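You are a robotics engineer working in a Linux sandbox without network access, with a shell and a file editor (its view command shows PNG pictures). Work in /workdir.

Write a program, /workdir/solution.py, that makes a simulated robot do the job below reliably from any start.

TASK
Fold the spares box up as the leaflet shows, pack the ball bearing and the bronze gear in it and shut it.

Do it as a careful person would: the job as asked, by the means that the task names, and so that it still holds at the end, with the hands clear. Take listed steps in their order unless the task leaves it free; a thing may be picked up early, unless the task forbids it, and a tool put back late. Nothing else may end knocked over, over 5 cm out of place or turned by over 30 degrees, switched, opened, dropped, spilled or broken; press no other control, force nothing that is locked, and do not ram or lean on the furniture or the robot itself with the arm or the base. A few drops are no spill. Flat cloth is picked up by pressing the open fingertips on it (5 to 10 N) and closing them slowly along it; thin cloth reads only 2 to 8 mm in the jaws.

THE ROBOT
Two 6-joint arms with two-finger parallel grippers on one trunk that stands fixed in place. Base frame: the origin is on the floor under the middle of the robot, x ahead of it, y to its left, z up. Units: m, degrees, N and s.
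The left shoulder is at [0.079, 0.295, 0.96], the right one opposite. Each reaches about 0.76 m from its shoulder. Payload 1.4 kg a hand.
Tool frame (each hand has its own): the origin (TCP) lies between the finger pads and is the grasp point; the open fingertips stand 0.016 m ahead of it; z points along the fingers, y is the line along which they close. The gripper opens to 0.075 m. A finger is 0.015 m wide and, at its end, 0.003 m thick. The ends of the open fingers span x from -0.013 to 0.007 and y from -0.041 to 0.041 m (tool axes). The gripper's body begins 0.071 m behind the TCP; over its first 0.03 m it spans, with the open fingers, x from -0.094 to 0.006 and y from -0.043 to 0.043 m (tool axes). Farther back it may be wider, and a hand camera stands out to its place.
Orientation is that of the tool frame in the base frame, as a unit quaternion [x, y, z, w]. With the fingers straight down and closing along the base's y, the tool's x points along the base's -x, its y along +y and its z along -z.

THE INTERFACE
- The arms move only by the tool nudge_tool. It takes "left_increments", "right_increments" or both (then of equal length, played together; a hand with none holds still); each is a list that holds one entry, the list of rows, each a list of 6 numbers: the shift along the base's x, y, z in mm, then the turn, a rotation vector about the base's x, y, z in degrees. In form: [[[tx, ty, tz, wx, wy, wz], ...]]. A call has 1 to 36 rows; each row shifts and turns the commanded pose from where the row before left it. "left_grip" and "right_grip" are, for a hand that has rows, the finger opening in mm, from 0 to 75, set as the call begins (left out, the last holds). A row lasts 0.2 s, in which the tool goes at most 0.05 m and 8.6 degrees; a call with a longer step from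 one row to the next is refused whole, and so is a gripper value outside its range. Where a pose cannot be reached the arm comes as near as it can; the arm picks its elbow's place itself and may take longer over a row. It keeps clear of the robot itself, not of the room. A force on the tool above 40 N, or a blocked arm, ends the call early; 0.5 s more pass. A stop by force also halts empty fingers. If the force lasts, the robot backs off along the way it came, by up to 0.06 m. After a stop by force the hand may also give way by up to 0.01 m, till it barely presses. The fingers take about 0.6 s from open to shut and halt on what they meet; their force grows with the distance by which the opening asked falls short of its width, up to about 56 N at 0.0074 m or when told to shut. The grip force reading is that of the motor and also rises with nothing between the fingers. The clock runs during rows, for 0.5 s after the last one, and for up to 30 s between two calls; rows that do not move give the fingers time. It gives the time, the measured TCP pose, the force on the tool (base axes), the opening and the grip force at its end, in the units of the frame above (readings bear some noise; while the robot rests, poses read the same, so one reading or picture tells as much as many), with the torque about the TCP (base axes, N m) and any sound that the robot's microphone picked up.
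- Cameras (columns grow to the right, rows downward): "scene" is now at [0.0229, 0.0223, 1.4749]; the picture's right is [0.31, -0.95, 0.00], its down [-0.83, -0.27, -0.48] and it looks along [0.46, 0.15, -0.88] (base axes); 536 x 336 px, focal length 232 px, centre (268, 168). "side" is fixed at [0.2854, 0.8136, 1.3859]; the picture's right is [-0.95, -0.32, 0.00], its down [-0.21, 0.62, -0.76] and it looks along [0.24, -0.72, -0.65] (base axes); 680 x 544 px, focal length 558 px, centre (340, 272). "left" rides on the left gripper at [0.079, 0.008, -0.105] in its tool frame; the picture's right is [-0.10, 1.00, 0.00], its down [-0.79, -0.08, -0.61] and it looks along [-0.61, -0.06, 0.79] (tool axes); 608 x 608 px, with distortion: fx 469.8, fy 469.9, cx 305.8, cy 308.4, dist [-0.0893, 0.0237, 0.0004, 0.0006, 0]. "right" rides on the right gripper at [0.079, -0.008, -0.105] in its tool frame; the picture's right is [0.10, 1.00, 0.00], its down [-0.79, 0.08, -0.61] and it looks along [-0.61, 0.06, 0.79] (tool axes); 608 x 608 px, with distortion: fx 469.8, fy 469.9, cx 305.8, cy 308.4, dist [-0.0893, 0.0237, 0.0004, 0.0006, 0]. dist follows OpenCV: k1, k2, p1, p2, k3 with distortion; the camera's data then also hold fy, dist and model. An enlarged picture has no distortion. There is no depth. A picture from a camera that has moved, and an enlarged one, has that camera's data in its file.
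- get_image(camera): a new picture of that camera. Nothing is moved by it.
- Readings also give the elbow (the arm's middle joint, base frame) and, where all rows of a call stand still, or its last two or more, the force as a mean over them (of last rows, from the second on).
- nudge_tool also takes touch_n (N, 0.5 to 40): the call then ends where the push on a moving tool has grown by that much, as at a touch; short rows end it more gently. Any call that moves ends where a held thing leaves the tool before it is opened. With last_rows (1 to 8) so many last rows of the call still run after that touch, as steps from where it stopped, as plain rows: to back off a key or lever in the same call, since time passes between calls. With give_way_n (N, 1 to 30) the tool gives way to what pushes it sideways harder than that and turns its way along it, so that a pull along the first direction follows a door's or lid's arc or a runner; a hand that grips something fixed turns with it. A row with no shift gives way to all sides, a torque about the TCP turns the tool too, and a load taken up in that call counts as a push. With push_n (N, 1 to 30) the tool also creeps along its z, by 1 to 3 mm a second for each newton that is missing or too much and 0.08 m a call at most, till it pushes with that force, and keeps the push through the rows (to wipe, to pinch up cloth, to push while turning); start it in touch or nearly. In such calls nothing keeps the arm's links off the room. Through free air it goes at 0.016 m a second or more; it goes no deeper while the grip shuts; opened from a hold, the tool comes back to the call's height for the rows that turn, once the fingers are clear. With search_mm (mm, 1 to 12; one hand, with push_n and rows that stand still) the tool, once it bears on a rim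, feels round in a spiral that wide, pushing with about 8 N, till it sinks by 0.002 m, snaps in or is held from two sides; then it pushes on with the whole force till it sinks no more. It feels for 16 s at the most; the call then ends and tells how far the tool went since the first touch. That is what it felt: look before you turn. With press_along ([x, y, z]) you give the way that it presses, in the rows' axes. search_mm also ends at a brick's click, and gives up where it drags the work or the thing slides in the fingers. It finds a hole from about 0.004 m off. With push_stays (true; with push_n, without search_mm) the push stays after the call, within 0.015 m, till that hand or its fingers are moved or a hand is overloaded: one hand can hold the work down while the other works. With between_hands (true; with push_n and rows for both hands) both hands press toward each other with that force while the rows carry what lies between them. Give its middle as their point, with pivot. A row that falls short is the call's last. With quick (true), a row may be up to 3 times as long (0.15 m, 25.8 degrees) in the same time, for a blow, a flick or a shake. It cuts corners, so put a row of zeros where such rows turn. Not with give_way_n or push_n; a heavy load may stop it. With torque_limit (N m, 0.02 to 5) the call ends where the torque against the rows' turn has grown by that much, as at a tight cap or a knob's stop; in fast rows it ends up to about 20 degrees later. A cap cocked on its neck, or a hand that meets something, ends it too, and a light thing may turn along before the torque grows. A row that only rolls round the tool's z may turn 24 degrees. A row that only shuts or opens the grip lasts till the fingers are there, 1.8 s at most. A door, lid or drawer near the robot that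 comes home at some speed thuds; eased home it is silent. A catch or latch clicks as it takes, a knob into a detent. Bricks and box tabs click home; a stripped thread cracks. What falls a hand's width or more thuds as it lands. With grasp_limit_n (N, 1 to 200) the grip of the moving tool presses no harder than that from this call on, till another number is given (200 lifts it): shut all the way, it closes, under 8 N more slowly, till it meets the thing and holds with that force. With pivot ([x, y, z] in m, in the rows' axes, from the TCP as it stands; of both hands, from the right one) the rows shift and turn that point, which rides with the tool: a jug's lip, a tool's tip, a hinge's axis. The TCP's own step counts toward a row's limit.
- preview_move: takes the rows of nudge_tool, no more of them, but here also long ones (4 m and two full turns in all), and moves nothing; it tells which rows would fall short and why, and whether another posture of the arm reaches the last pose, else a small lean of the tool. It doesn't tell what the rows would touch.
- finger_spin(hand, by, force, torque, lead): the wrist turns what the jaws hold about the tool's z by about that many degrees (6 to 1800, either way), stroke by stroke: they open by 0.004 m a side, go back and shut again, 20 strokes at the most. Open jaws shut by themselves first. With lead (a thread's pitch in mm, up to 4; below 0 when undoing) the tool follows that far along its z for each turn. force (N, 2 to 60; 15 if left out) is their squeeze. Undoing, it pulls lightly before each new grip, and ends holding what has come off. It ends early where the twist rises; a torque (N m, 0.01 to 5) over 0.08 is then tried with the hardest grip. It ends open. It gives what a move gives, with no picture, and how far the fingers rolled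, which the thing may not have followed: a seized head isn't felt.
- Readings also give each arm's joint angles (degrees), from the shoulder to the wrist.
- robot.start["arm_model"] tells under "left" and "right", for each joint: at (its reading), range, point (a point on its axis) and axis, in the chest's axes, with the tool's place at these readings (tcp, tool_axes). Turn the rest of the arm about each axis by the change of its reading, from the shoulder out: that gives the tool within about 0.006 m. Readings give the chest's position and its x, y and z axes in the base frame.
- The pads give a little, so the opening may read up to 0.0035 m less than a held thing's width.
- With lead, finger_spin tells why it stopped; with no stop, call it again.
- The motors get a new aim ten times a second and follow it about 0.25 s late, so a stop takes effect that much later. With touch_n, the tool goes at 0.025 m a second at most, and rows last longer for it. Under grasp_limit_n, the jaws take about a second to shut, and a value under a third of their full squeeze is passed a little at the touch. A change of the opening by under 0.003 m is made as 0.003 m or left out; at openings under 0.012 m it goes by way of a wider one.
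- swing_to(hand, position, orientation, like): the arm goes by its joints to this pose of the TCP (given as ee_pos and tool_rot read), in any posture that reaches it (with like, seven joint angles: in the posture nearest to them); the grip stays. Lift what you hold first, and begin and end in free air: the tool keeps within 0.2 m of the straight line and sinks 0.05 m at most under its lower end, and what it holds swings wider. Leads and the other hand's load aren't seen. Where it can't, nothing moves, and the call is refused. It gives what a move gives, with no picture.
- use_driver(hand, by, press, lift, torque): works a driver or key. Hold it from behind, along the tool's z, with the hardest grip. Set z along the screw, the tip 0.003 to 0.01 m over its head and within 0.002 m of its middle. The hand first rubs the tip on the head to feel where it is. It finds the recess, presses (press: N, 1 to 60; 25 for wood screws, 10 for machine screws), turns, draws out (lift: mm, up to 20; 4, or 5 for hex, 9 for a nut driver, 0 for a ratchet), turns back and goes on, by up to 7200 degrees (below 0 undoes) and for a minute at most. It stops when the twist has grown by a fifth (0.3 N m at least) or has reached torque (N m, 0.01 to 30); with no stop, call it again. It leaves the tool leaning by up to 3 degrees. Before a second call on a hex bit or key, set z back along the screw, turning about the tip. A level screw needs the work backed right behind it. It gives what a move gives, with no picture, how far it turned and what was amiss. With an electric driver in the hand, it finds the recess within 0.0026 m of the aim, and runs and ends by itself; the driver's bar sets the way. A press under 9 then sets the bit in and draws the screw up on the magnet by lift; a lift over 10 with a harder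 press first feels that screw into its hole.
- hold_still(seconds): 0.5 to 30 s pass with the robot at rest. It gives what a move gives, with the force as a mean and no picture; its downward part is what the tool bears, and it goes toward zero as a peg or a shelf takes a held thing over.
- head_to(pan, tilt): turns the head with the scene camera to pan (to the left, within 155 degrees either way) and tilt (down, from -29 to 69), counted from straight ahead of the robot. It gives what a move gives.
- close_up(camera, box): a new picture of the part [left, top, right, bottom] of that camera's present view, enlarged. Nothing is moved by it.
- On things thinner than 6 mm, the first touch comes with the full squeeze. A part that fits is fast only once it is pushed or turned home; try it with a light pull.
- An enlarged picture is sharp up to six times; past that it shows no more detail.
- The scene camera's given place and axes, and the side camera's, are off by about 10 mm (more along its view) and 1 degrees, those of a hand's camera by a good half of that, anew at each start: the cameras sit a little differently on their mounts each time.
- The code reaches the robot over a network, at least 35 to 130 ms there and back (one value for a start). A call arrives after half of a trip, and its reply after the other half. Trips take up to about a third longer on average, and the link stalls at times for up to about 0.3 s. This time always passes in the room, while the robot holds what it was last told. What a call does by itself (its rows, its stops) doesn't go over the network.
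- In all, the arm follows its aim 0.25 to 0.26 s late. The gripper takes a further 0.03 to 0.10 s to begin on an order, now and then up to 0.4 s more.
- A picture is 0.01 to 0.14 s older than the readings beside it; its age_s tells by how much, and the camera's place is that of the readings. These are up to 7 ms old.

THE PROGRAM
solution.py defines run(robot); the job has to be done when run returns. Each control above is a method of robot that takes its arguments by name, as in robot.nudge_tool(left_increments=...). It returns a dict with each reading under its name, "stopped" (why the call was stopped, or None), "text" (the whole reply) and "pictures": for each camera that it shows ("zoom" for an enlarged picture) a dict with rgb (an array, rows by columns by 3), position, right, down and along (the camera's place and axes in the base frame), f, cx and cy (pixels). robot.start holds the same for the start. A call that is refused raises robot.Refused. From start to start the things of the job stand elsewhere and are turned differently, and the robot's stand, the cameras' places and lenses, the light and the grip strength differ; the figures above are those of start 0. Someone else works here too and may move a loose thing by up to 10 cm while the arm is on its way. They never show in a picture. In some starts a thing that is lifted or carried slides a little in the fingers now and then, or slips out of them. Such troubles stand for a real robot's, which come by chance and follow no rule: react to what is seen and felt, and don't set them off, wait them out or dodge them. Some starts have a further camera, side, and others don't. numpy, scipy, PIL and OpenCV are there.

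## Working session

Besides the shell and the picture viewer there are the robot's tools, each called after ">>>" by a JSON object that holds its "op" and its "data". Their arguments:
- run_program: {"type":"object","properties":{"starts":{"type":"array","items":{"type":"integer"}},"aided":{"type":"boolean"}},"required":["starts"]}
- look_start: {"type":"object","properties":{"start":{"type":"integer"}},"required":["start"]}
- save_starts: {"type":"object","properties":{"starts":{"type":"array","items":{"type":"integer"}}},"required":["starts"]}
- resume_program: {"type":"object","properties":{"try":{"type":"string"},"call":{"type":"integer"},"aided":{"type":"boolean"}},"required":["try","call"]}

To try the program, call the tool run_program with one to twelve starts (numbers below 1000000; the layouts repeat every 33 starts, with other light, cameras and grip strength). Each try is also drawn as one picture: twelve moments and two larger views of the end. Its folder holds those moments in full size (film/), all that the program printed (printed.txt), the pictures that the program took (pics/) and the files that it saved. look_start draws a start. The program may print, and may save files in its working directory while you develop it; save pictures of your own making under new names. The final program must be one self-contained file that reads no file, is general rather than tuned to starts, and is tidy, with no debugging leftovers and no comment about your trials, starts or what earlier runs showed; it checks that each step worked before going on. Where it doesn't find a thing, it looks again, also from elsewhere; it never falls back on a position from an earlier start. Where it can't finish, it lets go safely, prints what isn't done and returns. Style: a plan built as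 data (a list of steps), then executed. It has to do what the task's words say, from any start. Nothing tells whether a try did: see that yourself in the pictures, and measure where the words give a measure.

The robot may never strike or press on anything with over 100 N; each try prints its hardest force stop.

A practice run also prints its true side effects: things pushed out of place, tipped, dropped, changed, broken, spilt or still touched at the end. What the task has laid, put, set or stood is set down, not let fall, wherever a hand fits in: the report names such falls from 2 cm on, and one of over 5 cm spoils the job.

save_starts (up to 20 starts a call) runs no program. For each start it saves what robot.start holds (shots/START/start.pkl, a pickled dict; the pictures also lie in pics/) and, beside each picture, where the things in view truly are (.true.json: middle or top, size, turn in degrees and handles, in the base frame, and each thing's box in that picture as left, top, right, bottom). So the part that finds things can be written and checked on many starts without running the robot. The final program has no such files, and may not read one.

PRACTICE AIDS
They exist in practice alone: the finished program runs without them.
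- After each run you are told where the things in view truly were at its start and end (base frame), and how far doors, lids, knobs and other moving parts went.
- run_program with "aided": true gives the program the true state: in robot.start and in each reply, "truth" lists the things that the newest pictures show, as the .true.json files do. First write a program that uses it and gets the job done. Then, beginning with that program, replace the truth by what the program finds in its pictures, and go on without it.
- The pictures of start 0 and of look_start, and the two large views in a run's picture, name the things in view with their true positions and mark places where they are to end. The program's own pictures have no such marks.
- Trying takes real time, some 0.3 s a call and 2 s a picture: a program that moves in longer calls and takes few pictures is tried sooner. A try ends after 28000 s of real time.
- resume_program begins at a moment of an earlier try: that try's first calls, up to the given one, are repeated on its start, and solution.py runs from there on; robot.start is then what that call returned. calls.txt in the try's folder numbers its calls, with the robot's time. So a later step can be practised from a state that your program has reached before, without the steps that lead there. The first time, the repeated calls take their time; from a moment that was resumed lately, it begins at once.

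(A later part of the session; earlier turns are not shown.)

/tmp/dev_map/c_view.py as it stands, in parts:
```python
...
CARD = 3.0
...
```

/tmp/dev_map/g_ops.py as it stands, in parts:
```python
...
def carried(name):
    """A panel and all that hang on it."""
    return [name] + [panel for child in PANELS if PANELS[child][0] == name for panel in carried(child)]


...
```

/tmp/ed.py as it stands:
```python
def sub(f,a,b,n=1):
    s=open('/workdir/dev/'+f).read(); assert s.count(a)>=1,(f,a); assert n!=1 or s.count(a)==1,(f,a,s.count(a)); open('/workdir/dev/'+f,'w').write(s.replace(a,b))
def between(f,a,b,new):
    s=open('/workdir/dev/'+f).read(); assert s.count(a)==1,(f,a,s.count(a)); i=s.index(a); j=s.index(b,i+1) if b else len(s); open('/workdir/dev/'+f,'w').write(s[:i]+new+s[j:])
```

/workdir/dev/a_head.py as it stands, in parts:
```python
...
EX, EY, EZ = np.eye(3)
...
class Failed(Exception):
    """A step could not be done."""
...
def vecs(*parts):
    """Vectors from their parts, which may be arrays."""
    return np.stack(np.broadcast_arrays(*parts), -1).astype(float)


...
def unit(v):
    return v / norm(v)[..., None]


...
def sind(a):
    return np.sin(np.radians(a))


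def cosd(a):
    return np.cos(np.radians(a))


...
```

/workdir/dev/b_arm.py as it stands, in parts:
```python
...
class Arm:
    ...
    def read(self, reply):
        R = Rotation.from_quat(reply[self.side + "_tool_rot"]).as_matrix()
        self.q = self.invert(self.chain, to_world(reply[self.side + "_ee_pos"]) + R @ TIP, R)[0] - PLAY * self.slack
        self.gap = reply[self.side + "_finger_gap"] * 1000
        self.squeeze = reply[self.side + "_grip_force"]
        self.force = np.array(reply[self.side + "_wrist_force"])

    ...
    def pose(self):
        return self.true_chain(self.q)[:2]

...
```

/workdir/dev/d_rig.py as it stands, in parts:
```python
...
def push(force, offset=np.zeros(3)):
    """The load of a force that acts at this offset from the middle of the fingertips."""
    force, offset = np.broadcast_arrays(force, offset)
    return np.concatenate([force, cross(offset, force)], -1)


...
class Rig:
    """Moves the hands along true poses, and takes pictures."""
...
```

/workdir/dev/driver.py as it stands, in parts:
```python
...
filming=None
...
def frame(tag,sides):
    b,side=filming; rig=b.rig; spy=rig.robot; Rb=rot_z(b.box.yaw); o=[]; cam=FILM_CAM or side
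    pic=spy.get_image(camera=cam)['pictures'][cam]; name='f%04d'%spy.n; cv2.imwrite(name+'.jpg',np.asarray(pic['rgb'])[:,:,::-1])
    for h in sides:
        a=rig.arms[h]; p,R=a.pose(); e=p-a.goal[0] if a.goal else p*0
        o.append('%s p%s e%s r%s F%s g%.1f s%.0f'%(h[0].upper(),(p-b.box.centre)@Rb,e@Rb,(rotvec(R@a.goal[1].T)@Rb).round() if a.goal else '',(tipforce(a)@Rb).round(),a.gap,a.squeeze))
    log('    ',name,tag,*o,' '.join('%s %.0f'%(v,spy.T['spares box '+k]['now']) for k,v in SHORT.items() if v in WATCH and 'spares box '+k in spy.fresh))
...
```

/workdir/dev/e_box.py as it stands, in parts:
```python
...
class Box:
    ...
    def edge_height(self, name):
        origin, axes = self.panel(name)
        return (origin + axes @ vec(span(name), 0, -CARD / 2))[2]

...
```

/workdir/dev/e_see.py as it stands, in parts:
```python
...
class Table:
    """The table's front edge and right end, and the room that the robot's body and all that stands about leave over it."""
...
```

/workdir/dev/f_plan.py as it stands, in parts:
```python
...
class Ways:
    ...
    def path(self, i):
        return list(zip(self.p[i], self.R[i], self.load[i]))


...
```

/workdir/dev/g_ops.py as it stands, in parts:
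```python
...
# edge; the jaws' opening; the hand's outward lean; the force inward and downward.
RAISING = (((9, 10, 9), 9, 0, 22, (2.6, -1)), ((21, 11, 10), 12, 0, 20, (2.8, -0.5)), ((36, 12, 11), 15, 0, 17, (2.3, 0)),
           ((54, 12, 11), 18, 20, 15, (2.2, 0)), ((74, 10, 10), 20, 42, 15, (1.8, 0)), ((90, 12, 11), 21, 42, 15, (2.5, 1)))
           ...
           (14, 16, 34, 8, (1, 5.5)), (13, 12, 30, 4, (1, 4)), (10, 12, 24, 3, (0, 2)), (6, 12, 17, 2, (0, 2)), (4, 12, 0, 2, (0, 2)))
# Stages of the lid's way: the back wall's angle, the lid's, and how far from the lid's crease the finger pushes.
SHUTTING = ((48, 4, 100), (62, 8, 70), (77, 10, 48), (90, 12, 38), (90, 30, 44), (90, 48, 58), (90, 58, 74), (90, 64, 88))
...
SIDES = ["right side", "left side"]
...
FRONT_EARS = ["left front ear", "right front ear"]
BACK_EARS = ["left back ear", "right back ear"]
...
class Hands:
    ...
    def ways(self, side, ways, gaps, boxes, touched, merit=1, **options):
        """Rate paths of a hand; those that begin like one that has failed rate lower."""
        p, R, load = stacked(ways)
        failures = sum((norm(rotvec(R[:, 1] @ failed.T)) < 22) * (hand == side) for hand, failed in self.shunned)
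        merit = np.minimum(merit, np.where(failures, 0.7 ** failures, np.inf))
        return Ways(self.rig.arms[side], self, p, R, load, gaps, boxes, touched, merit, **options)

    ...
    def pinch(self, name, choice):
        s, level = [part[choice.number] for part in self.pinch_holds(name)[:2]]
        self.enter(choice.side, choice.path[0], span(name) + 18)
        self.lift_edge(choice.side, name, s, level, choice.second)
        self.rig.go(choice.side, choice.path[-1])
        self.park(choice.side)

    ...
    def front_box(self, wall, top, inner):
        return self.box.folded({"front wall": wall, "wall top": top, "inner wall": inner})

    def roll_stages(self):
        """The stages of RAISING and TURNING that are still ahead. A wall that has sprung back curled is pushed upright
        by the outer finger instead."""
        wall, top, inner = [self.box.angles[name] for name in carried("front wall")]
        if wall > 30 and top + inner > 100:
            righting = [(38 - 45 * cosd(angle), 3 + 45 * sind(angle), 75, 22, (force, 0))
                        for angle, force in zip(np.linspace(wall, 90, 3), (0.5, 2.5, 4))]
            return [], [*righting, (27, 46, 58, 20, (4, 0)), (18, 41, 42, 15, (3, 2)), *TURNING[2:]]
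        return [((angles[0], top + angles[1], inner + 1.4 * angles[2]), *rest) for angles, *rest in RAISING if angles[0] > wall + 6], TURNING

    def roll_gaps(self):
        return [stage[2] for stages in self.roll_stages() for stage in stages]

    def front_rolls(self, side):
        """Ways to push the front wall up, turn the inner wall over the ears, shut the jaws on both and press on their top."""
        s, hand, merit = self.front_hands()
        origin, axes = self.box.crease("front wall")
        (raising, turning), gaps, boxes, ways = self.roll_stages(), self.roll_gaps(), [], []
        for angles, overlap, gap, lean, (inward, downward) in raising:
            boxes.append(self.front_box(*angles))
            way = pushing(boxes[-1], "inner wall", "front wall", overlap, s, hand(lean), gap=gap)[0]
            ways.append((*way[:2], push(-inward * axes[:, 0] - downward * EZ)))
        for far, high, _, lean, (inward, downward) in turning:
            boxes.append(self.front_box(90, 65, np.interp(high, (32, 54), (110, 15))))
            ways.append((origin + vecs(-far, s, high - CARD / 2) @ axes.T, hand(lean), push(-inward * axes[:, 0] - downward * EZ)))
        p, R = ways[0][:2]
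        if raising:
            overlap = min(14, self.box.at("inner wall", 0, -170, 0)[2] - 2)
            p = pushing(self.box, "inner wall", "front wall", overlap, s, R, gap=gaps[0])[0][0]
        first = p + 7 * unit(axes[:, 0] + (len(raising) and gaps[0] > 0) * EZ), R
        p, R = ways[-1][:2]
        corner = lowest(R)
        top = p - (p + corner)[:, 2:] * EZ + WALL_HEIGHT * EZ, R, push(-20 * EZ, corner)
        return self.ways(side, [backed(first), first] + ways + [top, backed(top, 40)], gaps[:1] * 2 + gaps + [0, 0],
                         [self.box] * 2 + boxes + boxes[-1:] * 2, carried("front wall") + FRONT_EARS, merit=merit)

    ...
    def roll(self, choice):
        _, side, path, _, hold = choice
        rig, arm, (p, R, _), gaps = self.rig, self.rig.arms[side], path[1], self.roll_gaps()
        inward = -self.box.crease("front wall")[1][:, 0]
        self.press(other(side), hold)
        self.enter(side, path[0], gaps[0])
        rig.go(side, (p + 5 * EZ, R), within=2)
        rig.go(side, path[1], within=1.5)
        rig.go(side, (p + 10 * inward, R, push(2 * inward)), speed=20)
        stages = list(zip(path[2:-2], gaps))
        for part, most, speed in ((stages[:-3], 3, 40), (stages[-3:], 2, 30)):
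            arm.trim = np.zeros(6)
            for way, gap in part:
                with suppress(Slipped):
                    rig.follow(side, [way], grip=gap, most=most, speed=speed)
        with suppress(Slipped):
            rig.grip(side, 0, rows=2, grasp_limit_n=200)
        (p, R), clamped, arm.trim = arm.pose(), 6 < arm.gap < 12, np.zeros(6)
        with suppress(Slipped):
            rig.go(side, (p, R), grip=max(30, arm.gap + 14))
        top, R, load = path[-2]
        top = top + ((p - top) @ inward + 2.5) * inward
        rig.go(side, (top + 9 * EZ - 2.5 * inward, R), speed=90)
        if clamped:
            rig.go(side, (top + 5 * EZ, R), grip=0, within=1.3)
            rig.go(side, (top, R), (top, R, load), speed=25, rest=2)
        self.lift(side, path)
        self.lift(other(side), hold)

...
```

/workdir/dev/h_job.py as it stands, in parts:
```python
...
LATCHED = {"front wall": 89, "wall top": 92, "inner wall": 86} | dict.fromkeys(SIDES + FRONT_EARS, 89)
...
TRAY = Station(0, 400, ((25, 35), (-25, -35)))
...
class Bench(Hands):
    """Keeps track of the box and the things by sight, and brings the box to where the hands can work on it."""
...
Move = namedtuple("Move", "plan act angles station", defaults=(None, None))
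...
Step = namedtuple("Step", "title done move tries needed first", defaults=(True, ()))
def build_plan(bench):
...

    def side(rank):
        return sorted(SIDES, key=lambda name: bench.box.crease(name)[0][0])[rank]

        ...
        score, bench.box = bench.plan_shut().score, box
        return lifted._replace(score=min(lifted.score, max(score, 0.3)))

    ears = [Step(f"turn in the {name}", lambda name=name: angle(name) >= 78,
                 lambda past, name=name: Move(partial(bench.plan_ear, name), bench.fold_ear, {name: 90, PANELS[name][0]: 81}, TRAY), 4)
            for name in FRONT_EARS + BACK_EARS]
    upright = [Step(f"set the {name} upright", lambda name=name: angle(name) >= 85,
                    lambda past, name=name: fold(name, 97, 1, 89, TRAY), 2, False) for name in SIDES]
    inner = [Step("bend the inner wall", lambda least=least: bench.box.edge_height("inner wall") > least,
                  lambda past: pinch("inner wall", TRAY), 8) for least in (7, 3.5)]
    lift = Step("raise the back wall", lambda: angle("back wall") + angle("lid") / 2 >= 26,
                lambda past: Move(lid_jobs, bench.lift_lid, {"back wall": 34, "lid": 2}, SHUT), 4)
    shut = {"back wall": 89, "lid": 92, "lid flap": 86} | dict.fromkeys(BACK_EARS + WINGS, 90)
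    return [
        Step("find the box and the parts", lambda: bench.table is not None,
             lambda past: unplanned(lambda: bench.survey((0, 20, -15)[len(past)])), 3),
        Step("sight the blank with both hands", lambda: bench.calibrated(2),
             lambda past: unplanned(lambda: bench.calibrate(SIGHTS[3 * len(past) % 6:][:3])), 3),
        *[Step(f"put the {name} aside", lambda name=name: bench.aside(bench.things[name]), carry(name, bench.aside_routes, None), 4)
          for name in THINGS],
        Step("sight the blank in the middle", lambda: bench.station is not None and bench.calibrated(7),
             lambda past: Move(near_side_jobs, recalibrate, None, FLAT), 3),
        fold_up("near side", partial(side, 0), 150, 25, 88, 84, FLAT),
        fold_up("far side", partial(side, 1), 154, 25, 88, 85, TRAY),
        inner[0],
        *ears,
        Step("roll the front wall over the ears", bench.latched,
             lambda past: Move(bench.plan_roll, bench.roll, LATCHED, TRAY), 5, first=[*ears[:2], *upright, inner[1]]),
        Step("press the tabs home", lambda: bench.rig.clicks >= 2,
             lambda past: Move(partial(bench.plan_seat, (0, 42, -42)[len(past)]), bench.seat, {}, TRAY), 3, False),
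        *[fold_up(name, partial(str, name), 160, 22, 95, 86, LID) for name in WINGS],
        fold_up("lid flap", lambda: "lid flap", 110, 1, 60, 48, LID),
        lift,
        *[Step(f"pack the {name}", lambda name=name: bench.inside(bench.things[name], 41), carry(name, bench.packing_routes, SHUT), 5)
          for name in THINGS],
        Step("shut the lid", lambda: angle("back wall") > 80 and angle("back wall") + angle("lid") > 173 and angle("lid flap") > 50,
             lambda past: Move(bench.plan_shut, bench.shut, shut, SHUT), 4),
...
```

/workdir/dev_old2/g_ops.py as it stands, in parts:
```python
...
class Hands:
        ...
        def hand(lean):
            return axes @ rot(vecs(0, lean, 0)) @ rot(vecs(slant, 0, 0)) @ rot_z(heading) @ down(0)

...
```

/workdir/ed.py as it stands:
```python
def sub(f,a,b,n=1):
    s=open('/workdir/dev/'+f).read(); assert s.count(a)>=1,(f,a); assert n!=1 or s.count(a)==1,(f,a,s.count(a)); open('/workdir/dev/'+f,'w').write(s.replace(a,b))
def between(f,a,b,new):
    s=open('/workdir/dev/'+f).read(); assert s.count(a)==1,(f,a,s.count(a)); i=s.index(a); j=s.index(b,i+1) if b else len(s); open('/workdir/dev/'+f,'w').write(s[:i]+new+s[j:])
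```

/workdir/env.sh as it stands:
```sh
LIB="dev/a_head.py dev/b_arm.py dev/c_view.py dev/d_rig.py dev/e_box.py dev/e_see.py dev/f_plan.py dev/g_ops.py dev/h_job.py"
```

```bash
cd /workdir; cut -c1-170 runs/$(ls runs | tail -1)/log.txt
```

```text
wall 15:23:17
 667 1641 w   5   > pinch IW 0.39 L hd -10 lean 21 az-121 24
 687 1675 w  63    box (410 19 172) d(16.1 4.4 -0.1) RS 89/92 LS 89/87? RBE 97/96 LBE 98/97? RFE 96/95 LFE 93/92? TOP 2/-0 IW 9/21! ag 0.65 2.2s
 687 1675 w  63   > pinch IW 0.64 L hd -10 lean 17 az-127 33
 706 1711 w 120    box (410 17 172) d(15.8 4.1 0.1) RS 89/92 LS 88/87? RBE 98/96 LBE 98/97? RFE 95/94 LFE 93/92? IW 15/26! ag 0.66 2.1s
 706 1711 w 120 == roll the front wall over the ears
 706 1711 w 120   > roll  0.74 L hd  -9 lean 16 az  60 | hd 135 lean 12 az-120
     f0716 s L p[  -5.2 -178.     8.1] e[ 1.1  0.6 -0.4] r[ 0. -0.  0.] F[-0. -1.  2.] g0.0 s36 FW 0 TOP 0 IW 26
     f0724 s L p[  -8.4 -178.2    3.9] e[-2.1  0.4  0.4] r[ 0.  1. -0.] F[ 3.  1. -5.] g0.0 s36 FW 0 TOP 0 IW 26
     f0727 f L p[  -7.1 -151.4   36.3] e[-0.6  7.9  3. ] r[1. 0. 0.] F[0. 1. 5.] g0.0 s36 FW 11 TOP 6 IW 38
     f0729 f L p[  -6.7 -145.1   45. ] e[-1.1  2.8 -2.1] r[1. 0. 0.] F[ 1. -0.  3.] g0.0 s36 FW 14 TOP 8 IW 41
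     f0731 f L p[  -6.5 -131.5   57.6] e[-2.  -2.4 -2.7] r[-1.  0.  0.] F[0. 0. 4.] g0.0 s36 FW 25 TOP 9 IW 45
     f0733 f L p[  -6.3 -120.6   68.5] e[-1.3 -4.5  2.1] r[-1.  0.  0.] F[0. 1. 3.] g19.8 s0 FW 42 TOP 10 IW 47
     f0735 f L p[  -5.1 -108.    69.5] e[ 1.4 -3.9  1.4] r[-1. -0.  0.] F[ 1.  3. -0.] g41.7 s0 FW 63 TOP 9 IW 46
     f0737 f L p[ -6.  -75.5  66.5] e[0.6 7.6 1.1] r[ 1.  0. -1.] F[ 0.  2. -1.] g41.7 s0 FW 91 TOP 9 IW 43
     f0739 f L p[ -6.7 -64.8  52.3] e[3.3 3.7 0.3] r[ 1. -1. -0.] F[-0.  3. -5.] g41.7 s0 FW 91 TOP 24 IW 61
     f0741 f L p[ -7.  -60.8  38.9] e[ 3.   2.7 -3.1] r[ 0. -0. -0.] F[ 0.  2. -8.] g41.8 s0 FW 91 TOP 26 IW 83
     f0743 f L p[ -9.1 -61.2  26.4] e[ 0.9  0.8 -6.6] r[-0.  0. -0.] F[ 1.  0. -7.] g41.9 s1 FW 79 TOP 22 IW 100
     f0745 f L p[ -9.8 -63.2  24.5] e[ 0.2 -1.2  0.5] r[-1. -0. -0.] F[ 0. -1. -6.] g38.8 s10 FW 81 TOP 14 IW 111
     f0747 f L p[ -9.8 -63.4  22.4] e[ 0.2 -0.9  6.4] r[-0. -0.  0.] F[-0. -1. -6.] g36.1 s22 FW 82 TOP 7 IW 122
     f0749 f L p[ -9.8 -62.1  21.1] e[0.2 1.4 9.1] r[ 1. -0.  0.] F[-0. -0. -8.] g34.3 s43 FW 85 TOP -1 IW 131
 750 1768 w 236    TROUBLE abort on purpose [('roll', 1598), ('follow', 2421)]
 758 1787 w 270    box (410 17 172) d(16.0 3.7 -0.1) RS 89/92? LS 88/87? RBE 98/96 LBE 99/97 RFE 92/93 LFE 87/89? FW 43/50 TOP 46/10! IW 41/70! ag 0.64 2.5s
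 758 1787 w 270   > roll  0.71 L hd  -9 lean 13 az  55 | hd 135 lean 12 az-120
     f0765 s L p[  -5.7 -108.1   69.8] e[ 0.9  0.2 -0.3] r[0. 0. 0.] F[ 1.  2. -4.] g19.7 s0 FW 50 TOP 10 IW 70
     f0767 s L p[  -6.5 -107.6   63.9] e[ 0.1  0.7 -1.2] r[ 0. -0.  0.] F[ 1.  1. -5.] g19.7 s0 FW 50 TOP 10 IW 70
     f0770 f L p[ -6.4 -80.7  56.2] e[0.2 6.2 8. ] r[2. 0. 0.] F[ 1.  4. -6.] g19.7 s1 FW 63 TOP 13 IW 89
     f0772 f L p[ -6.8 -83.9  51. ] e[-0.2 -1.3  6.6] r[ 0. -0.  0.] F[-0.  4. -6.] g42.0 s2 FW 47 TOP 14 IW 95
     f0774 f L p[ -7.1 -90.   39.4] e[ -0.2 -19.2   2. ] r[-3. -0.  0.] F[ 0.  8. -9.] g42.3 s3 FW 32 TOP 16 IW 108
     f0776 f L p[ -7.7 -70.9  56.4] e[ 2.3 -2.4  4.4] r[-2. -0.  0.] F[-1.  7. -5.] g42.0 s1 FW 62 TOP 17 IW 98
     f0778 f L p[ -9.2 -32.1  30.8] e[  0.8  31.4 -11.2] r[ 5.  0. -1.] F[ 0. -0. -7.] g41.4 s0 FW 88 TOP 19 IW 126
     f0780 f L p[ -9.2 -34.2  30.4] e[ 0.8 27.8 -2.6] r[ 5.  0. -1.] F[ 0. -4. -8.] g41.0 s0 FW 88 TOP 19 IW 127
     f0782 f L p[ -8.1 -37.4  27.2] e[ 1.9 24.6  3.2] r[ 5.  0. -1.] F[-0. -6. -6.] g37.2 s0 FW 89 TOP 19 IW 130
     f0784 f L p[ -8.9 -40.3  23.2] e[ 1.1 22.2  7.2] r[ 4.  0. -0.] F[-0. -5. -7.] g33.5 s0 FW 90 TOP 19 IW 133
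     f0786 f L p[ -9.6 -43.1  19.2] e[ 0.4 20.4  7.2] r[ 4.  0. -0.] F[-0. -5. -6.] g28.9 s0 FW 90 TOP 21 IW 135
     f0788 f L p[ -9.5 -44.5  18. ] e[ 0.5 22.   6. ] r[4. 0. 0.] F[-0. -4. -4.] g23.5 s0 FW 90 TOP 21 IW 135
     f0790 f L p[ -9.1 -48.1  15.9] e[ 0.9 22.4  3.9] r[ 4.  0. -0.] F[-1. -6. -2.] g16.9 s0 FW 91 TOP 22 IW 135
     f0792 f L p[-10.  -56.6  13.6] e[ 0.  15.9  1.6] r[2. 0. 0.] F[-1. -5. -3.] g0.0 s40 FW 91 TOP 23 IW 135
     f0794 g L p[-10.  -56.7  13.6] e[ 0.  15.8  1.6] r[ 2.  0. -0.] F[-1. -5. -3.] g0.0 s40 FW 91 TOP 23 IW 135
 801 1851 w 390    box (411 20 172) d(16.3 4.4 -0.1) RS 89/92? LS 88/87? RBE 97/96 LBE 98/97? RFE 90/90 LFE 88/88 FW 46/52 TOP 53/10! IW 44/80! ag 0.64 2.4s
 801 1851 w 391   > roll  0.71 L hd  -8 lean 12 az  82 | hd -44 lean 12 az -90
     f0811 s L p[ -10.6 -100.6   67.8] e[-0.4  0.   1. ] r[-0. -0.  0.] F[-1. -2.  6.] g20.0 s0 FW 52 TOP 10 IW 80
     f0815 s L p[ -10.5 -100.    62.6] e[-0.3  0.6  0.8] r[ 0. -0.  0.] F[ 1.  0. -0.] g20.0 s0 FW 52 TOP 10 IW 80
     f0818 f L p[-11.  -78.4  53. ] e[-0.8  7.1  9.5] r[2. 0. 0.] F[ 0.  4. -9.] g20.1 s0 FW 58 TOP 13 IW 105
     f0820 f L p[-10.7 -84.8  43.3] e[-0.5 -2.2  3.5] r[-1.  0.  0.] F[ -0.   4. -10.] g42.2 s1 FW 33 TOP 13 IW 111
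     f0822 f L p[-11.1 -87.7  30.2] e[ -1.  -15.2  -3.2] r[-3. -0.  0.] F[-0.  7. -8.] g42.5 s2 FW 19 TOP 16 IW 133
     f0824 f L p[ -7.4 -57.3  44.8] e[ 2.6 11.2 -7.2] r[ 1.  0. -1.] F[0. 1. 1.] g42.1 s0 FW 37 TOP 15 IW 128
     f0826 f L p[ -6.3 -57.   35.3] e[ 3.7  6.5 -6.7] r[ 1. -0. -0.] F[ 0.  2. -7.] g42.1 s0 FW 38 TOP 17 IW 139
     f0828 f L p[ -6.6 -60.4  27.8] e[ 3.4  1.6 -5.2] r[-0. -0. -0.] F[ 0.  1. -7.] g42.0 s0 FW 38 TOP 17 IW 151
     f0830 f L p[ -7.4 -64.9  21.5] e[ 2.6 -2.9 -2.5] r[-0. -1.  0.] F[ 0. -0. -5.] g38.0 s0 FW 26 TOP 19 IW 154
     f0832 f L p[ -7.4 -65.5  17.7] e[ 2.6 -3.   1.7] r[-0. -1.  0.] F[-0. -0. -4.] g33.9 s0 FW 27 TOP 22 IW 154
     f0834 f L p[-10.7 -59.8  13.5] e[-0.7  3.7  1.5] r[ 1. -0.  0.] F[-0. -1. -4.] g29.8 s0 FW 30 TOP 17 IW 153
     f0836 f L p[-10.  -60.9  12.2] e[-0.   5.6  0.2] r[ 1. -0. -0.] F[ 0. -1. -4.] g23.6 s0 FW 32 TOP 15 IW 152
     f0838 f L p[ -9.8 -63.9  11.8] e[ 0.2  6.6 -0.2] r[ 2. -0.  0.] F[-0. -3. -3.] g16.5 s0 FW 32 TOP 14 IW 150
     f0840 f L p[ -9.4 -72.6  11.6] e[ 0.6 -0.1 -0.4] r[-1.  0. -0.] F[-1. -2. -3.] g2.0 s52 FW 19 TOP 13 IW 144
     f0842 g L p[ -9.4 -73.1  11.4] e[ 0.6 -0.6 -0.6] r[-1.  0. -1.] F[-1. -2. -2.] g1.9 s52 FW 18 TOP 13 IW 145
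 849 1914 w 517    box (411 20 172) d(16.1 4.6 -0.1) RS 88/91? LS 88/87? RBE 97/96 LBE 98/97? RFE 96/95 LFE 86/86 FW 9/17 TOP 43/10! IW 65/91! ag 0.65 2.4s
 849 1914 w 518   > roll  0.71 L hd  -8 lean 15 az  82 | hd -44 lean 12 az -90
     f0857 s L p[  -9.2 -120.7   46.5] e[ 0.7  0.8 -0.4] r[ 0. -0. -0.] F[ 0.  1. -1.] g0.0 s40 FW 17 TOP 10 IW 91
     f0859 s L p[ -10.5 -120.9   41.4] e[-0.6  0.7 -0.5] r[ 0. -0.  0.] F[-0.  1. -4.] g0.0 s40 FW 17 TOP 10 IW 91
     f0862 f L p[-10.9 -84.6  47.3] e[-0.7  7.3  7.3] r[ 1. -0.  0.] F[-1.  4. -4.] g0.0 s40 FW 44 TOP 12 IW 112
     f0864 f L p[-11.4 -83.3  46.9] e[-1.2  0.8  5.8] r[ 1. -0.  0.] F[ 0.  3. -8.] g0.0 s40 FW 44 TOP 12 IW 112
     f0866 f L p[-10.7 -83.5  38.6] e[-0.5  3.1 -0.8] r[ 0.  0. -0.] F[ 0.  1. -4.] g20.1 s0 FW 27 TOP 13 IW 127
     f0868 f L p[-10.1 -83.4  35.2] e[-0.   1.4 -1.3] r[-0.  0. -0.] F[-0.  2. -7.] g42.1 s0 FW 13 TOP 12 IW 126
     f0870 f L p[-10.5 -79.8  27.6] e[-0.7 -4.4 -3.6] r[-1.  0.  0.] F[-0.  3. -5.] g42.2 s1 FW 12 TOP 14 IW 142
     f0872 f L p[ -9.9 -69.5  42. ] e[  0.1  -1.  -10. ] r[-1.  0. -0.] F[1. 1. 2.] g42.1 s1 FW 25 TOP 13 IW 129
     f0874 f L p[ -9.  -68.1  36.3] e[ 1.  -4.6 -5.7] r[-1.  0. -0.] F[ 1.  3. -7.] g42.1 s0 FW 25 TOP 14 IW 136
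     f0876 f L p[ -7.1 -67.3  27.4] e[ 2.9 -5.3 -5.6] r[-1. -1.  0.] F[ 1.  3. -7.] g42.1 s0 FW 19 TOP 15 IW 148
     f0878 f L p[ -6.8 -64.4  22.7] e[ 3.2 -2.4 -1.3] r[-0. -1. -0.] F[ 1.  1. -5.] g38.1 s0 FW 19 TOP 16 IW 153
     f0880 f L p[ -7.3 -61.8  17.5] e[2.7 0.7 1.5] r[ 0. -1.  0.] F[ 0.  1. -5.] g34.1 s0 FW 19 TOP 19 IW 154
     f0882 f L p[ -6.9 -59.8  13.7] e[3.1 3.7 1.7] r[ 1. -1.  0.] F[-0.  0. -3.] g30.1 s0 FW 18 TOP 14 IW 145
     f0884 f L p[ -6.2 -61.9   9.5] e[ 3.8  4.6 -2.5] r[ 1. -1. -0.] F[-0. -1. -3.] g24.0 s0 FW 16 TOP 14 IW 148
     f0886 f L p[ -9.9 -71.4   8.5] e[ 0.1 -0.9 -3.5] r[-1. -0. -0.] F[-0. -1. -1.] g17.0 s0 FW 17 TOP 9 IW 92
     f0888 f L p[ -9.3 -73.4   8.7] e[ 0.7 -0.9 -3.3] r[-1.  1. -1.] F[-1. -1.  1.] g2.1 s52 FW 17 TOP 9 IW 92
     f0890 g L p[ -9.4 -73.6   8.7] e[ 0.6 -1.1 -3.3] r[-1.  1. -1.] F[-1. -1.  1.] g2.1 s52 FW 17 TOP 9 IW 92
 897 1976 w 642    box (411 19 172) d(16.2 4.1 -0.1) RS 88/91 LS 88/87? RBE 97/96 LBE 98/96? RFE 96/95 LFE 89/89? FW 9/17 TOP 43/9! IW 65/92! ag 0.65 2.5s
 897 1976 w 642   > roll  0.71 L hd -10 lean 16 az  60 | hd -44 lean 12 az -90
     f0907 s L p[   3.8 -121.4   48.5] e[0.3 0.3 1. ] r[-0. -0. -0.] F[ 1.  3. -5.] g0.0 s39 FW 17 TOP 9 IW 92
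     f0911 s L p[   3.4 -122.    42.5] e[-0.  -0.3  0.1] r[-0. -0.  0.] F[0. 0. 1.] g0.0 s40 FW 17 TOP 9 IW 92
     f0914 f L p[  1.7 -83.7  48.2] e[-1.8  8.5  7.7] r[ 2. -0.  0.] F[-0.  4. -3.] g0.0 s39 FW 44 TOP 12 IW 113
     f0916 f L p[  1.8 -82.3  47.7] e[-1.7  1.7  6.1] r[ 1. -0.  1.] F[ 1.  3. -7.] g0.0 s40 FW 44 TOP 12 IW 113
     f0918 f L p[  2.3 -83.2  39.9] e[-1.   3.   0.1] r[ 0.  0. -0.] F[ 1.  1. -5.] g20.0 s0 FW 26 TOP 13 IW 126
     f0920 f L p[  2.1 -83.3  36.4] e[-0.9  0.8 -0.3] r[-0.  0. -0.] F[-0.  2. -6.] g42.1 s0 FW 13 TOP 12 IW 125
     f0922 f L p[  1.9 -77.7  26.3] e[-0.9 -2.9 -4.6] r[-0. -0.  0.] F[ 0.  4. -6.] g42.1 s1 FW 10 TOP 14 IW 146
     f0924 f L p[  2.9 -67.3  44.7] e[ 2.9  1.2 -7.3] r[-0. -0. -0.] F[-0.  2.  1.] g42.1 s0 FW 25 TOP 13 IW 127
     f0926 f L p[  3.3 -65.6  34.6] e[ 3.3 -2.1 -7.4] r[-1. -0. -0.] F[ 1.  2. -7.] g42.1 s0 FW 24 TOP 14 IW 140
     f0928 f L p[  3.1 -67.2  26.9] e[ 3.1 -5.2 -6.1] r[-1. -0. -0.] F[ 1.  2. -7.] g42.1 s0 FW 19 TOP 15 IW 150
     f0930 f L p[  2.1 -67.7  21.4] e[ 2.1 -5.7 -2.6] r[-1. -1.  0.] F[ 0.  0. -4.] g38.1 s0 FW 14 TOP 16 IW 154
     f0932 f L p[  1.5 -65.8  17.8] e[ 1.5 -3.3  1.8] r[-0. -1. -0.] F[ 0.  1. -5.] g34.1 s0 FW 14 TOP 19 IW 154
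     f0934 f L p[  0.3 -58.9  13.8] e[0.3 4.6 1.8] r[ 1. -0.  0.] F[-0.  0. -3.] g30.1 s0 FW 17 TOP 14 IW 140
     f0936 f L p[  0.  -64.    8.2] e[ 0.   2.5 -3.8] r[ 0. -0. -0.] F[ 0. -1. -4.] g24.1 s0 FW 16 TOP 10 IW 92
     f0938 f L p[ -1.2 -68.4   7.9] e[-1.2  2.1 -4.1] r[ 0. -0.  0.] F[ 0. -1. -2.] g17.0 s0 FW 17 TOP 10 IW 92
     f0940 f L p[ -0.6 -73.9   7.6] e[-0.6 -1.4 -4.4] r[-1.  1. -0.] F[-0. -1.  1.] g1.6 s51 FW 17 TOP 10 IW 92
     f0942 g L p[ -0.6 -74.    7.7] e[-0.6 -1.5 -4.3] r[-1.  1. -0.] F[-0. -1.  1.] g1.6 s52 FW 17 TOP 10 IW 92
 949 2044 w 765    box (411 19 172) d(16.6 4.4 -0.2) RS 88/91 LS 88/87? RBE 97/95 LBE 98/96? RFE 96/95 LFE 89/89? FW 7/17! TOP 42/9! IW 66/90! ag 0.65 2.4s
 949 2044 w 765 NOT DONE roll the front wall over the ears
 950 2044 w 768 box [394, 15, 1] 172.0 RS 91 LS 87? RBE 95 LBE 96? RFE 95 LFE 89? FW 17 TOP 9 IW 90
wall 15:36:05
```

```bash
cd /workdir; cat > /tmp/e1.py <<'EOF'
exec(open('/workdir/ed.py').read())
between('g_ops.py','RAISING = ','# Stages of the lid','''RAISING = (((9, 10, 9), 9, 0, 22, (2.8, -1)), ((21, 11, 10), 12, 0, 20, (2.8, -0.5)), ((36, 12, 11), 15, 0, 17, (2.3, 0)),
           ((54, 12, 11), 19, 20, 15, (2.2, 0)), ((74, 10, 10), 23, 42, 17, (1.8, 0.3)), ((90, 12, 11), 24, 42, 19, (2.2, 1.3)))
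# Stages of turning the inner wall down: the outer fingertip, out from the front wall and up; the jaws' opening, lean and
# force. The first pushes near the crease, which bends the top first. The jaws shut only when they are down near the tabs.
TURNING = ((20, 44, 42, 20, (5, 4.5)), (7, 38, 38, 16, (2.5, 5.5)), (1.5, 34, 34, 11, (1.5, 6)), (0, 28, 30, 7, (1, 6.5)),
           (0, 22, 26, 4, (0.5, 7)), (0, 16, 26, 3, (0, 8)), (0, 11, 26, 2, (0, 7)), (0, 11, 19, 2, (0, 2)), (0, 11, 7.8, 2, (0, 2)))
''')
between('g_ops.py','    def roll_stages(self):','    def roll_gaps(self):','''    def roll_stages(self):
        """The stages of RAISING and TURNING that are still ahead. A wall that has sprung back curled is pushed upright
        by the outer finger instead."""
        wall, top, inner = [self.box.angles[name] for name in carried("front wall")]
        if top + inner > 72:
            righting = [(39 * cosd(angle), 1 + 39 * sind(angle), 75, 30, (force, 0))
                        for angle, force in zip(np.linspace(wall, 90, 3), (0.5, 2.5, 4))]
            return [], [*righting, (0, 40, 55, 30, (4, 0)), (0, 40, 37, 30, (4, 1)), (0, 37, 34, 20, (3, 3)), *TURNING[2:]]
        inner = max(inner, 10 - top)
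        return [((angles[0], top + angles[1], inner + 1.4 * angles[2]), *rest) for angles, *rest in RAISING if angles[0] > wall + 6], TURNING

''')
sub('g_ops.py','''        for far, high, _, lean, (inward, downward) in turning:
            boxes.append(self.front_box(90, 65, np.interp(high, (32, 54), (110, 15))))
            ways.append((origin + vecs(-far, s, high - CARD / 2) @ axes.T, hand(lean), push(-inward * axes[:, 0] - downward * EZ)))
''','''        for out, high, gap, lean, (inward, downward) in turning:
            boxes.append(self.front_box(90, 65, np.interp(high, (28, 44), (110, 15))))
            middle = vecs(out + CARD / 2 - gap / 2 * cosd(lean), s, high - CARD / 2 + gap / 2 * sind(lean))
            ways.append((origin + middle @ axes.T, hand(lean), push(-inward * axes[:, 0] - downward * EZ)))
''')
sub('g_ops.py','''        first = p + 7 * unit(axes[:, 0] + (len(raising) and gaps[0] > 0) * EZ), R
''','''        first = p + (7 * unit(axes[:, 0] + (gaps[0] > 0) * EZ) if raising else 16 * axes[:, 0]), R
''')
between('g_ops.py','        stages = list(zip(path[2:-2], gaps))','        top, R, load = path[-2]','''        stages = list(zip(path[2:-2], gaps))
        for way, gap in stages[:-2]:
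            with suppress(Slipped):
                rig.follow(side, [way], grip=gap, most=3, speed=40)
        for most in (5, 7):
            if arm.pose()[0][2] > way[0][2] + 2.5:
                with suppress(Slipped):
                    rig.follow(side, [way] * 2, most=most)
        arm.trim = np.zeros(6)
        for way, gap in stages[-2:] + stages[-1:]:
            with suppress(Slipped):
                rig.follow(side, [way], grip=gap, most=2, speed=30)
        (p, R), clamped, arm.trim = arm.pose(), 6 < arm.gap < 12, np.zeros(6)
        with suppress(Slipped):
            rig.go(side, (p - 3 * EZ, R, push(-22 * EZ * clamped)), (p - 3 * EZ, R), speed=20)
        with suppress(Slipped):
            rig.go(side, (p, R), grip=max(30, arm.gap + 14))
''')
between('h_job.py','    inner = [Step("bend','    lift = Step(','''    inner = Step("bend the inner wall", lambda: bench.box.edge_height("inner wall") > 2.5, lambda past: pinch("inner wall", TRAY), 8)
''')
sub('h_job.py','''        inner[0],
''','''        inner,
''')
sub('h_job.py','''        Step("roll the front wall over the ears", bench.latched,
             lambda past: Move(bench.plan_roll, bench.roll, LATCHED, TRAY), 5, first=[*ears[:2], *upright, inner[1]]),
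''','''        Step("roll the front wall over the ears", bench.latched, roll, 7, first=[*ears[:2], *upright]),
''')
sub('h_job.py','''    def side(rank):''','''    def roll(past):
        if past and past[-1].act == bench.roll and bench.box.edge_height("inner wall") < 15:
            return pinch("inner wall", TRAY)
        return Move(bench.plan_roll, bench.roll, LATCHED, TRAY)

    def side(rank):''')
EOF
python3 /tmp/e1.py; cat > dev/cfg.py <<'EOF'
RESUME='083_start2/k0570'; PATCH=(664,'roll the front wall over the ears'); FILM=('roll',); N=[0]
def QUIT(b): N[0]+=1; return N[0]>=2
Bench.prepared=lambda s,plan,st: plan()
Bench.bent=set(SIDES+FRONT_EARS+BACK_EARS+carried('front wall')); Bench.shunned=[]; Table.end=-480; WATCH=('FW','TOP','IW')
_follow=Rig.follow; ABORT=[1]
def follow(s,side,*a,**k):
    if k.get('grip')==19 and ABORT: ABORT.pop(); s.go(side,s.arms[side].pose(),grip=60); raise Failed('abort on purpose')
    _follow(s,side,*a,**k)
Rig.follow=follow
_go=Rig.go
def go(s,side,*a,**k):
    try: _go(s,side,*a,**k)
    finally:
        if filming and traceback.extract_stack()[-2].name in('roll',) and s.arms[side].pose()[0][2]<60 and not ABORT: frame('go',[filming[1]])
Rig.go=go
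EOF
. ./env.sh; ./mk.sh $LIB dev/x_dbg.py dev/driver.py dev/cfg.py
```

```text
(no output)
```

>>> {"op": "resume_program", "data": {"try": "083_start2", "call": 664, "aided": true}}

```text
start 2: the program ran to its end; ended at 1791 s after 113 calls; force stops 0; side effects: none; picture: runs/092_start2/film.png
truly, at the start (base frame, m): spares box middle [0.451, 0.113, 0.741], turned 157.0 degrees; ball bearing middle [0.448, -0.307, 0.749], turned -127.0 degrees; spares box inside top [0.451, 0.111, 0.743], turned 157.0 degrees; bronze gear middle [0.318, -0.186, 0.748], turned -140.0 degrees; priming bung middle [0.28, 0.605, 0.756], turned -90.0 degrees; black thumb nut middle [0.345, 0.573, 0.747], turned -90.0 degrees; pump vane middle [0.415, 0.568, 0.758], turned 0.0 degrees; black thumb nut middle [0.345, 0.635, 0.747], turned -90.0 degrees; pump vane middle [0.415, 0.61, 0.758], turned 0.0 degrees; spares box right front ear middle [0.399, 0.245, 0.741], turned to 0.0 degrees (shut 90.0, open 0.0); pump vane middle [0.49, 0.568, 0.758], turned 0.0 degrees; pump vane middle [0.415, 0.652, 0.758], turned 0.0 degrees; spares box lid flap middle [0.343, -0.148, 0.742], turned to -0.4 degrees (shut 90.0, open 0.0); pump vane middle [0.49, 0.652, 0.758], turned 0.0 degrees; spares box inner wall middle [0.509, 0.252, 0.741], turned to 0.0 degrees (shut 90.0, open 0.0); spares box right side middle [0.36, 0.151, 0.741], turned to -0.0 degrees (shut 90.0, open 0.0)
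truly, at the end (base frame, m): spares box middle [0.395, 0.018, 0.741], turned 172.0 degrees; ball bearing middle [0.334, -0.431, 0.749], turned -127.0 degrees; spares box inside top [0.395, 0.017, 0.743], turned 172.0 degrees; bronze gear middle [0.419, -0.392, 0.748], turned -141.0 degrees; spares box lid flap middle [0.356, -0.262, 0.742], turned to 0.0 degrees (shut 90.0, open 0.0); spares box right lid wing middle [0.28, -0.163, 0.742], turned to 0.0 degrees (shut 90.0, open 0.0); spares box lid middle [0.368, -0.173, 0.742], turned to -0.2 degrees (shut 90.0, open 0.0); spares box left lid wing middle [0.456, -0.188, 0.742], turned to 0.2 degrees (shut 90.0, open 0.0); spares box right front ear middle [0.358, 0.098, 0.763], turned to 89.6 degrees (shut 90.0, open 0.0); spares box wall top middle [0.405, 0.091, 0.787], turned to 89.9 degrees (shut 90.0, open 0.0); black thumb nut middle [0.345, 0.573, 0.747], turned -90.0 degrees; spares box front wall middle [0.406, 0.095, 0.764], turned to 89.4 degrees (shut 90.0, open 0.0); spares box inner wall middle [0.405, 0.087, 0.764], turned to 89.1 degrees (shut 90.0, open 0.0); priming bung middle [0.28, 0.605, 0.756], turned -90.0 degrees; spares box back wall middle [0.381, -0.08, 0.742], turned to 0.2 degrees (shut 90.0, open 0.0); spares box right back ear middle [0.335, -0.045, 0.763], turned to 95.7 degrees (shut 90.0, open 0.0)
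truly, parts that move: spares box right front ear turns from 90 (shut) to 0 (open) degrees: 0 at the start, 0 to 101.1 on the way, 89.6 at the end; spares box lid flap turns from 90 (shut) to 0 (open) degrees: -0.4 at the start, -0.4 to 0 on the way, 0 at the end; spares box inner wall turns from 90 (shut) to 0 (open) degrees: 0 at the start, 0 to 109.4 on the way, 89.1 at the end; spares box right side turns from 90 (shut) to 0 (open) degrees: -0 at the start, -0 to 91.9 on the way, 91.5 at the end; spares box right lid wing turns from 90 (shut) to 0 (open) degrees: 0 at the start, 0 to 0 on the way, 0 at the end; spares box lid turns from 90 (shut) to 0 (open) degrees: -0.1 at the start, -0.2 to -0.1 on the way, -0.2 at the end; spares box left lid wing turns from 90 (shut) to 0 (open) degrees: 0.2 at the start, 0.2 to 0.2 on the way, 0.2 at the end; spares box wall top turns from 90 (shut) to 0 (open) degrees: 0.2 at the start, 0.1 to 97.4 on the way, 89.9 at the end
Trouble: abort on purpose
```

```bash
cd /workdir; cut -c1-170 runs/$(ls runs | tail -1)/log.txt
```

```text
wall 15:41:55
 667 1641 w   3 == roll the front wall over the ears
 667 1641 w   3   > roll  0.57 L hd -11 lean 20 az  45 | hd 135 lean 12 az-120
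     f0674 s L p[   4.9 -180.2    9.2] e[-0.8 -0.7  0.2] r[-0.  0. -0.] F[ 1.  3. -5.] g0.0 s40 FW 0 TOP 0 IW 19
     f0679 s L p[   5.6 -179.3    4.5] e[-0.2  0.1  0.4] r[0. 0. 0.] F[ 0.  3. -6.] g0.0 s41 FW 0 TOP 0 IW 19
     f0682 f L p[   5.7 -154.9   34.7] e[-0.7  6.6  2.4] r[ 1. -0.  1.] F[-0.  2.  3.] g0.0 s40 FW 10 TOP 6 IW 31
     f0684 f L p[   5.6 -146.5   47.1] e[-2.   3.9  0.5] r[ 1.  0. -0.] F[0. 1. 1.] g0.0 s40 FW 18 TOP 8 IW 34
     f0686 f L p[   6.1 -135.5   58.4] e[-3.6 -3.6 -2.3] r[-0.  1. -0.] F[1. 1. 1.] g0.0 s40 FW 27 TOP 9 IW 36
     f0688 f L p[   6.2 -122.4   68.7] e[-5.5 -5.   2.5] r[-1.  1. -0.] F[ 1.  2. -0.] g19.8 s0 FW 41 TOP 12 IW 43
     f0690 f L p[  11.7 -108.3   66.1] e[ 5.3 -2.4  0.5] r[-1. -1.  0.] F[ 1.  3. -2.] g41.6 s0 FW 70 TOP 8 IW 33
     f0692 f L p[ 10.1 -86.9  61.3] e[ 4.5 -1.8 -1.6] r[-1. -1. -0.] F[-0.  4. -3.] g41.5 s0 FW 91 TOP 8 IW 31
     f0694 f L p[  9.6 -76.7  51.6] e[9.6 1.6 0.4] r[ 0. -2. -0.] F[-1.  7. -6.] g41.5 s0 FW 91 TOP 34 IW 44
     f0696 f L p[  3.9 -59.5  39.5] e[ 3.9  7.3 -3.7] r[ 1. -1. -0.] F[-0.  1. -7.] g37.6 s0 FW 91 TOP 64 IW 42
     f0698 f L p[  2.5 -61.1  35.2] e[ 2.5  1.7 -2.1] r[ 0. -1. -0.] F[-0.  0. -7.] g33.7 s0 FW 91 TOP 73 IW 45
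     f0700 f L p[ -1.9 -63.8  27.4] e[-1.9 -0.7 -2.5] r[-0.  0. -0.] F[-0. -0. -7.] g30.0 s2 FW 87 TOP 89 IW 47
     f0702 f L p[ -4.5 -65.3  20.6] e[-4.5 -0.3 -2.3] r[-0.  1. -0.] F[-0. -1. -6.] g25.9 s1 FW 88 TOP 97 IW 52
     f0704 f L p[ -7.5 -65.5   7.3] e[-7.5 -0.5 -9.4] r[-0.  2.  0.] F[-0. -1. -7.] g26.0 s1 FW 89 TOP 97 IW 60
     f0706 f L p[ -7.  -65.    6.5] e[-7.   0.  -4.9] r[ 0.  2. -0.] F[ 0. -1. -5.] g26.0 s1 FW 89 TOP 97 IW 60
 707 1689 w  70    TROUBLE abort on purpose [('roll', 1606), ('follow', 2433)]
 715 1708 w  89    box (411 24 172) d(16.4 4.1 -0.1) RS 88/92 LS 89/87? RBE 97/96 LBE 98/97? RFE 89/90 LFE 87/89? FW 50/50 TOP 52/54 IW 37/30 ag 0.64 2.1s
 715 1708 w  89   > roll  0.57 L hd -10 lean 16 az  34 | hd 135 lean 12 az-120
     f0721 s L p[ -0.7 -86.7  53. ] e[-0.7 -0.1 -1.6] r[-0. -0. -0.] F[ 1.  3. -3.] g74.1 s0 FW 50 TOP 54 IW 30
     f0722 go L p[ -0.7 -86.7  53. ] e[-0.7 -0.1 -1.6] r[-0. -0. -0.] F[ 1.  3. -3.] g74.1 s0 FW 50 TOP 54 IW 30
     f0726 s L p[  0.6 -85.8  49.5] e[ 0.6  0.8 -0.1] r[ 0. -0.  0.] F[-0. -0. -0.] g74.1 s0 FW 50 TOP 54 IW 30
     f0727 go L p[  0.6 -85.8  49.5] e[ 0.6  0.8 -0.1] r[ 0. -0.  0.] F[-0. -0. -0.] g74.1 s0 FW 50 TOP 54 IW 30
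     f0729 go L p[ -3.8 -69.1  52.6] e[-3.8  7.5  3. ] r[1. 1. 0.] F[ 0.  2. -0.] g74.2 s0 FW 52 TOP 54 IW 30
     f0731 f L p[ -3.6 -67.1  52.2] e[-3.6  3.5  2.6] r[1. 1. 0.] F[ 0.  2. -2.] g74.2 s0 FW 55 TOP 54 IW 30
     f0733 f L p[ -0.6 -55.2  55.5] e[-0.6  3.7 -0.9] r[1. 0. 0.] F[1. 1. 2.] g74.2 s1 FW 72 TOP 54 IW 30
     f0735 f L p[ -0.3 -44.4  57.2] e[-0.3  1.1 -1.6] r[0. 0. 0.] F[1. 4. 0.] g74.5 s2 FW 90 TOP 54 IW 30
     f0737 f L p[  0.4 -53.5  52. ] e[ 0.4  0.7 -1.8] r[-1.  0. -0.] F[-0.  2.  0.] g54.6 s0 FW 86 TOP 54 IW 30
     f0739 f L p[  0.4 -60.6  47.9] e[ 0.4  1.3 -1.4] r[-0.  0. -0.] F[-0.  1. -0.] g36.7 s1 FW 89 TOP 58 IW 31
     f0741 f L p[  0.8 -60.3  43.5] e[0.8 1.7 0.7] r[ 1. -0.  0.] F[ 1.  1. -4.] g33.8 s0 FW 90 TOP 67 IW 34
     f0743 f L p[  0.7 -62.8  29.5] e[ 0.7  0.  -7.8] r[ 0. -0. -1.] F[ 1. -1. -4.] g33.8 s0 FW 87 TOP 85 IW 46
     f0745 f L p[  0.8 -63.8  27.3] e[ 0.8 -0.7 -2.6] r[-0. -0.  0.] F[ 0. -2. -3.] g29.9 s1 FW 87 TOP 88 IW 50
     f0747 f L p[ -0.2 -65.5  21.8] e[-0.2 -0.5 -1.1] r[-0. -0. -0.] F[ 1. -2. -4.] g26.1 s0 FW 88 TOP 95 IW 54
     f0749 f L p[ -1.5 -66.1  11.7] e[-1.5 -1.1 -5. ] r[-0.  0.  0.] F[-0. -2. -5.] g26.1 s1 FW 89 TOP 97 IW 59
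     f0751 f L p[ -1.1 -65.1  10.9] e[-1.1 -0.1 -0.5] r[ 0.  0. -0.] F[-0. -2. -3.] g26.1 s1 FW 89 TOP 97 IW 59
   ## STOPPED stopped in row 5 (left hand): the held thing left the tool; the commanded pose is now the measured one
     f0754 f L p[ -2.9 -69.2   9.8] e[0. 0. 0.] r F[ 0. -0. -1.] g18.7 s0 FW 90 TOP 70 IW 106
     f0756 f L p[ -3.7 -72.   10.4] e[-3.7  2.1 -0.8] r[-0.  1. -0.] F[ 0. -1. -1.] g9.0 s18 FW 90 TOP 71 IW 109
     f0758 f L p[ -3.7 -72.1  10.3] e[-3.7  2.  -0.8] r[ 0.  1. -0.] F[ 1. -1.  0.] g9.0 s18 FW 90 TOP 71 IW 109
   ## heard: click, click
     f0760 go L p[ -4.2 -71.5   9.2] e[-0.5  0.6  1.9] r[-0.  0.  0.] F[-1.  0.  5.] g9.1 s18 FW 90 TOP 81 IW 100
     f0762 go L p[ -4.5 -71.6  13.4] e[-0.8  0.5  3.1] r[-0.  0.  0.] F[-1.  1.  3.] g30.1 s0 FW 89 TOP 80 IW 99
     f0766 s L p[ -0.5 -69.8  55.5] e[-0.5 -0.2 -0.2] r[-0. -0.  0.] F[ 1.  1. -1.] g0.0 s39 FW 89 TOP 80 IW 99
     f0767 go L p[ -0.5 -69.8  55.5] e[-0.5 -0.2 -0.2] r[-0. -0.  0.] F[ 1.  1. -1.] g0.0 s39 FW 89 TOP 80 IW 99
     f0769 go L p[ -0.4 -70.   47.4] e[-0.4 -0.4 -3.3] r[-0. -0.  0.] F[  2.   0. -26.] g0.0 s39 FW 90 TOP 90 IW 90
 776 1789 w 200    box (411 23 172) d(15.8 4.2 -0.0) RBE 97/96 LBE 98/97? ag 0.66 1.4s
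 776 1789 w 200 == fold the right lid wing
 776 1789 w 200   > pinch RW 1.17 R hd  81 lean 22 az -19 52
QUIT
 777 1789 w 202 box [395, 18, 1] 172.0 RS 92 LS 89? RBE 96 LBE 97? RFE 90 LFE 90? FW 89 TOP 90 IW 89
wall 15:45:17
```

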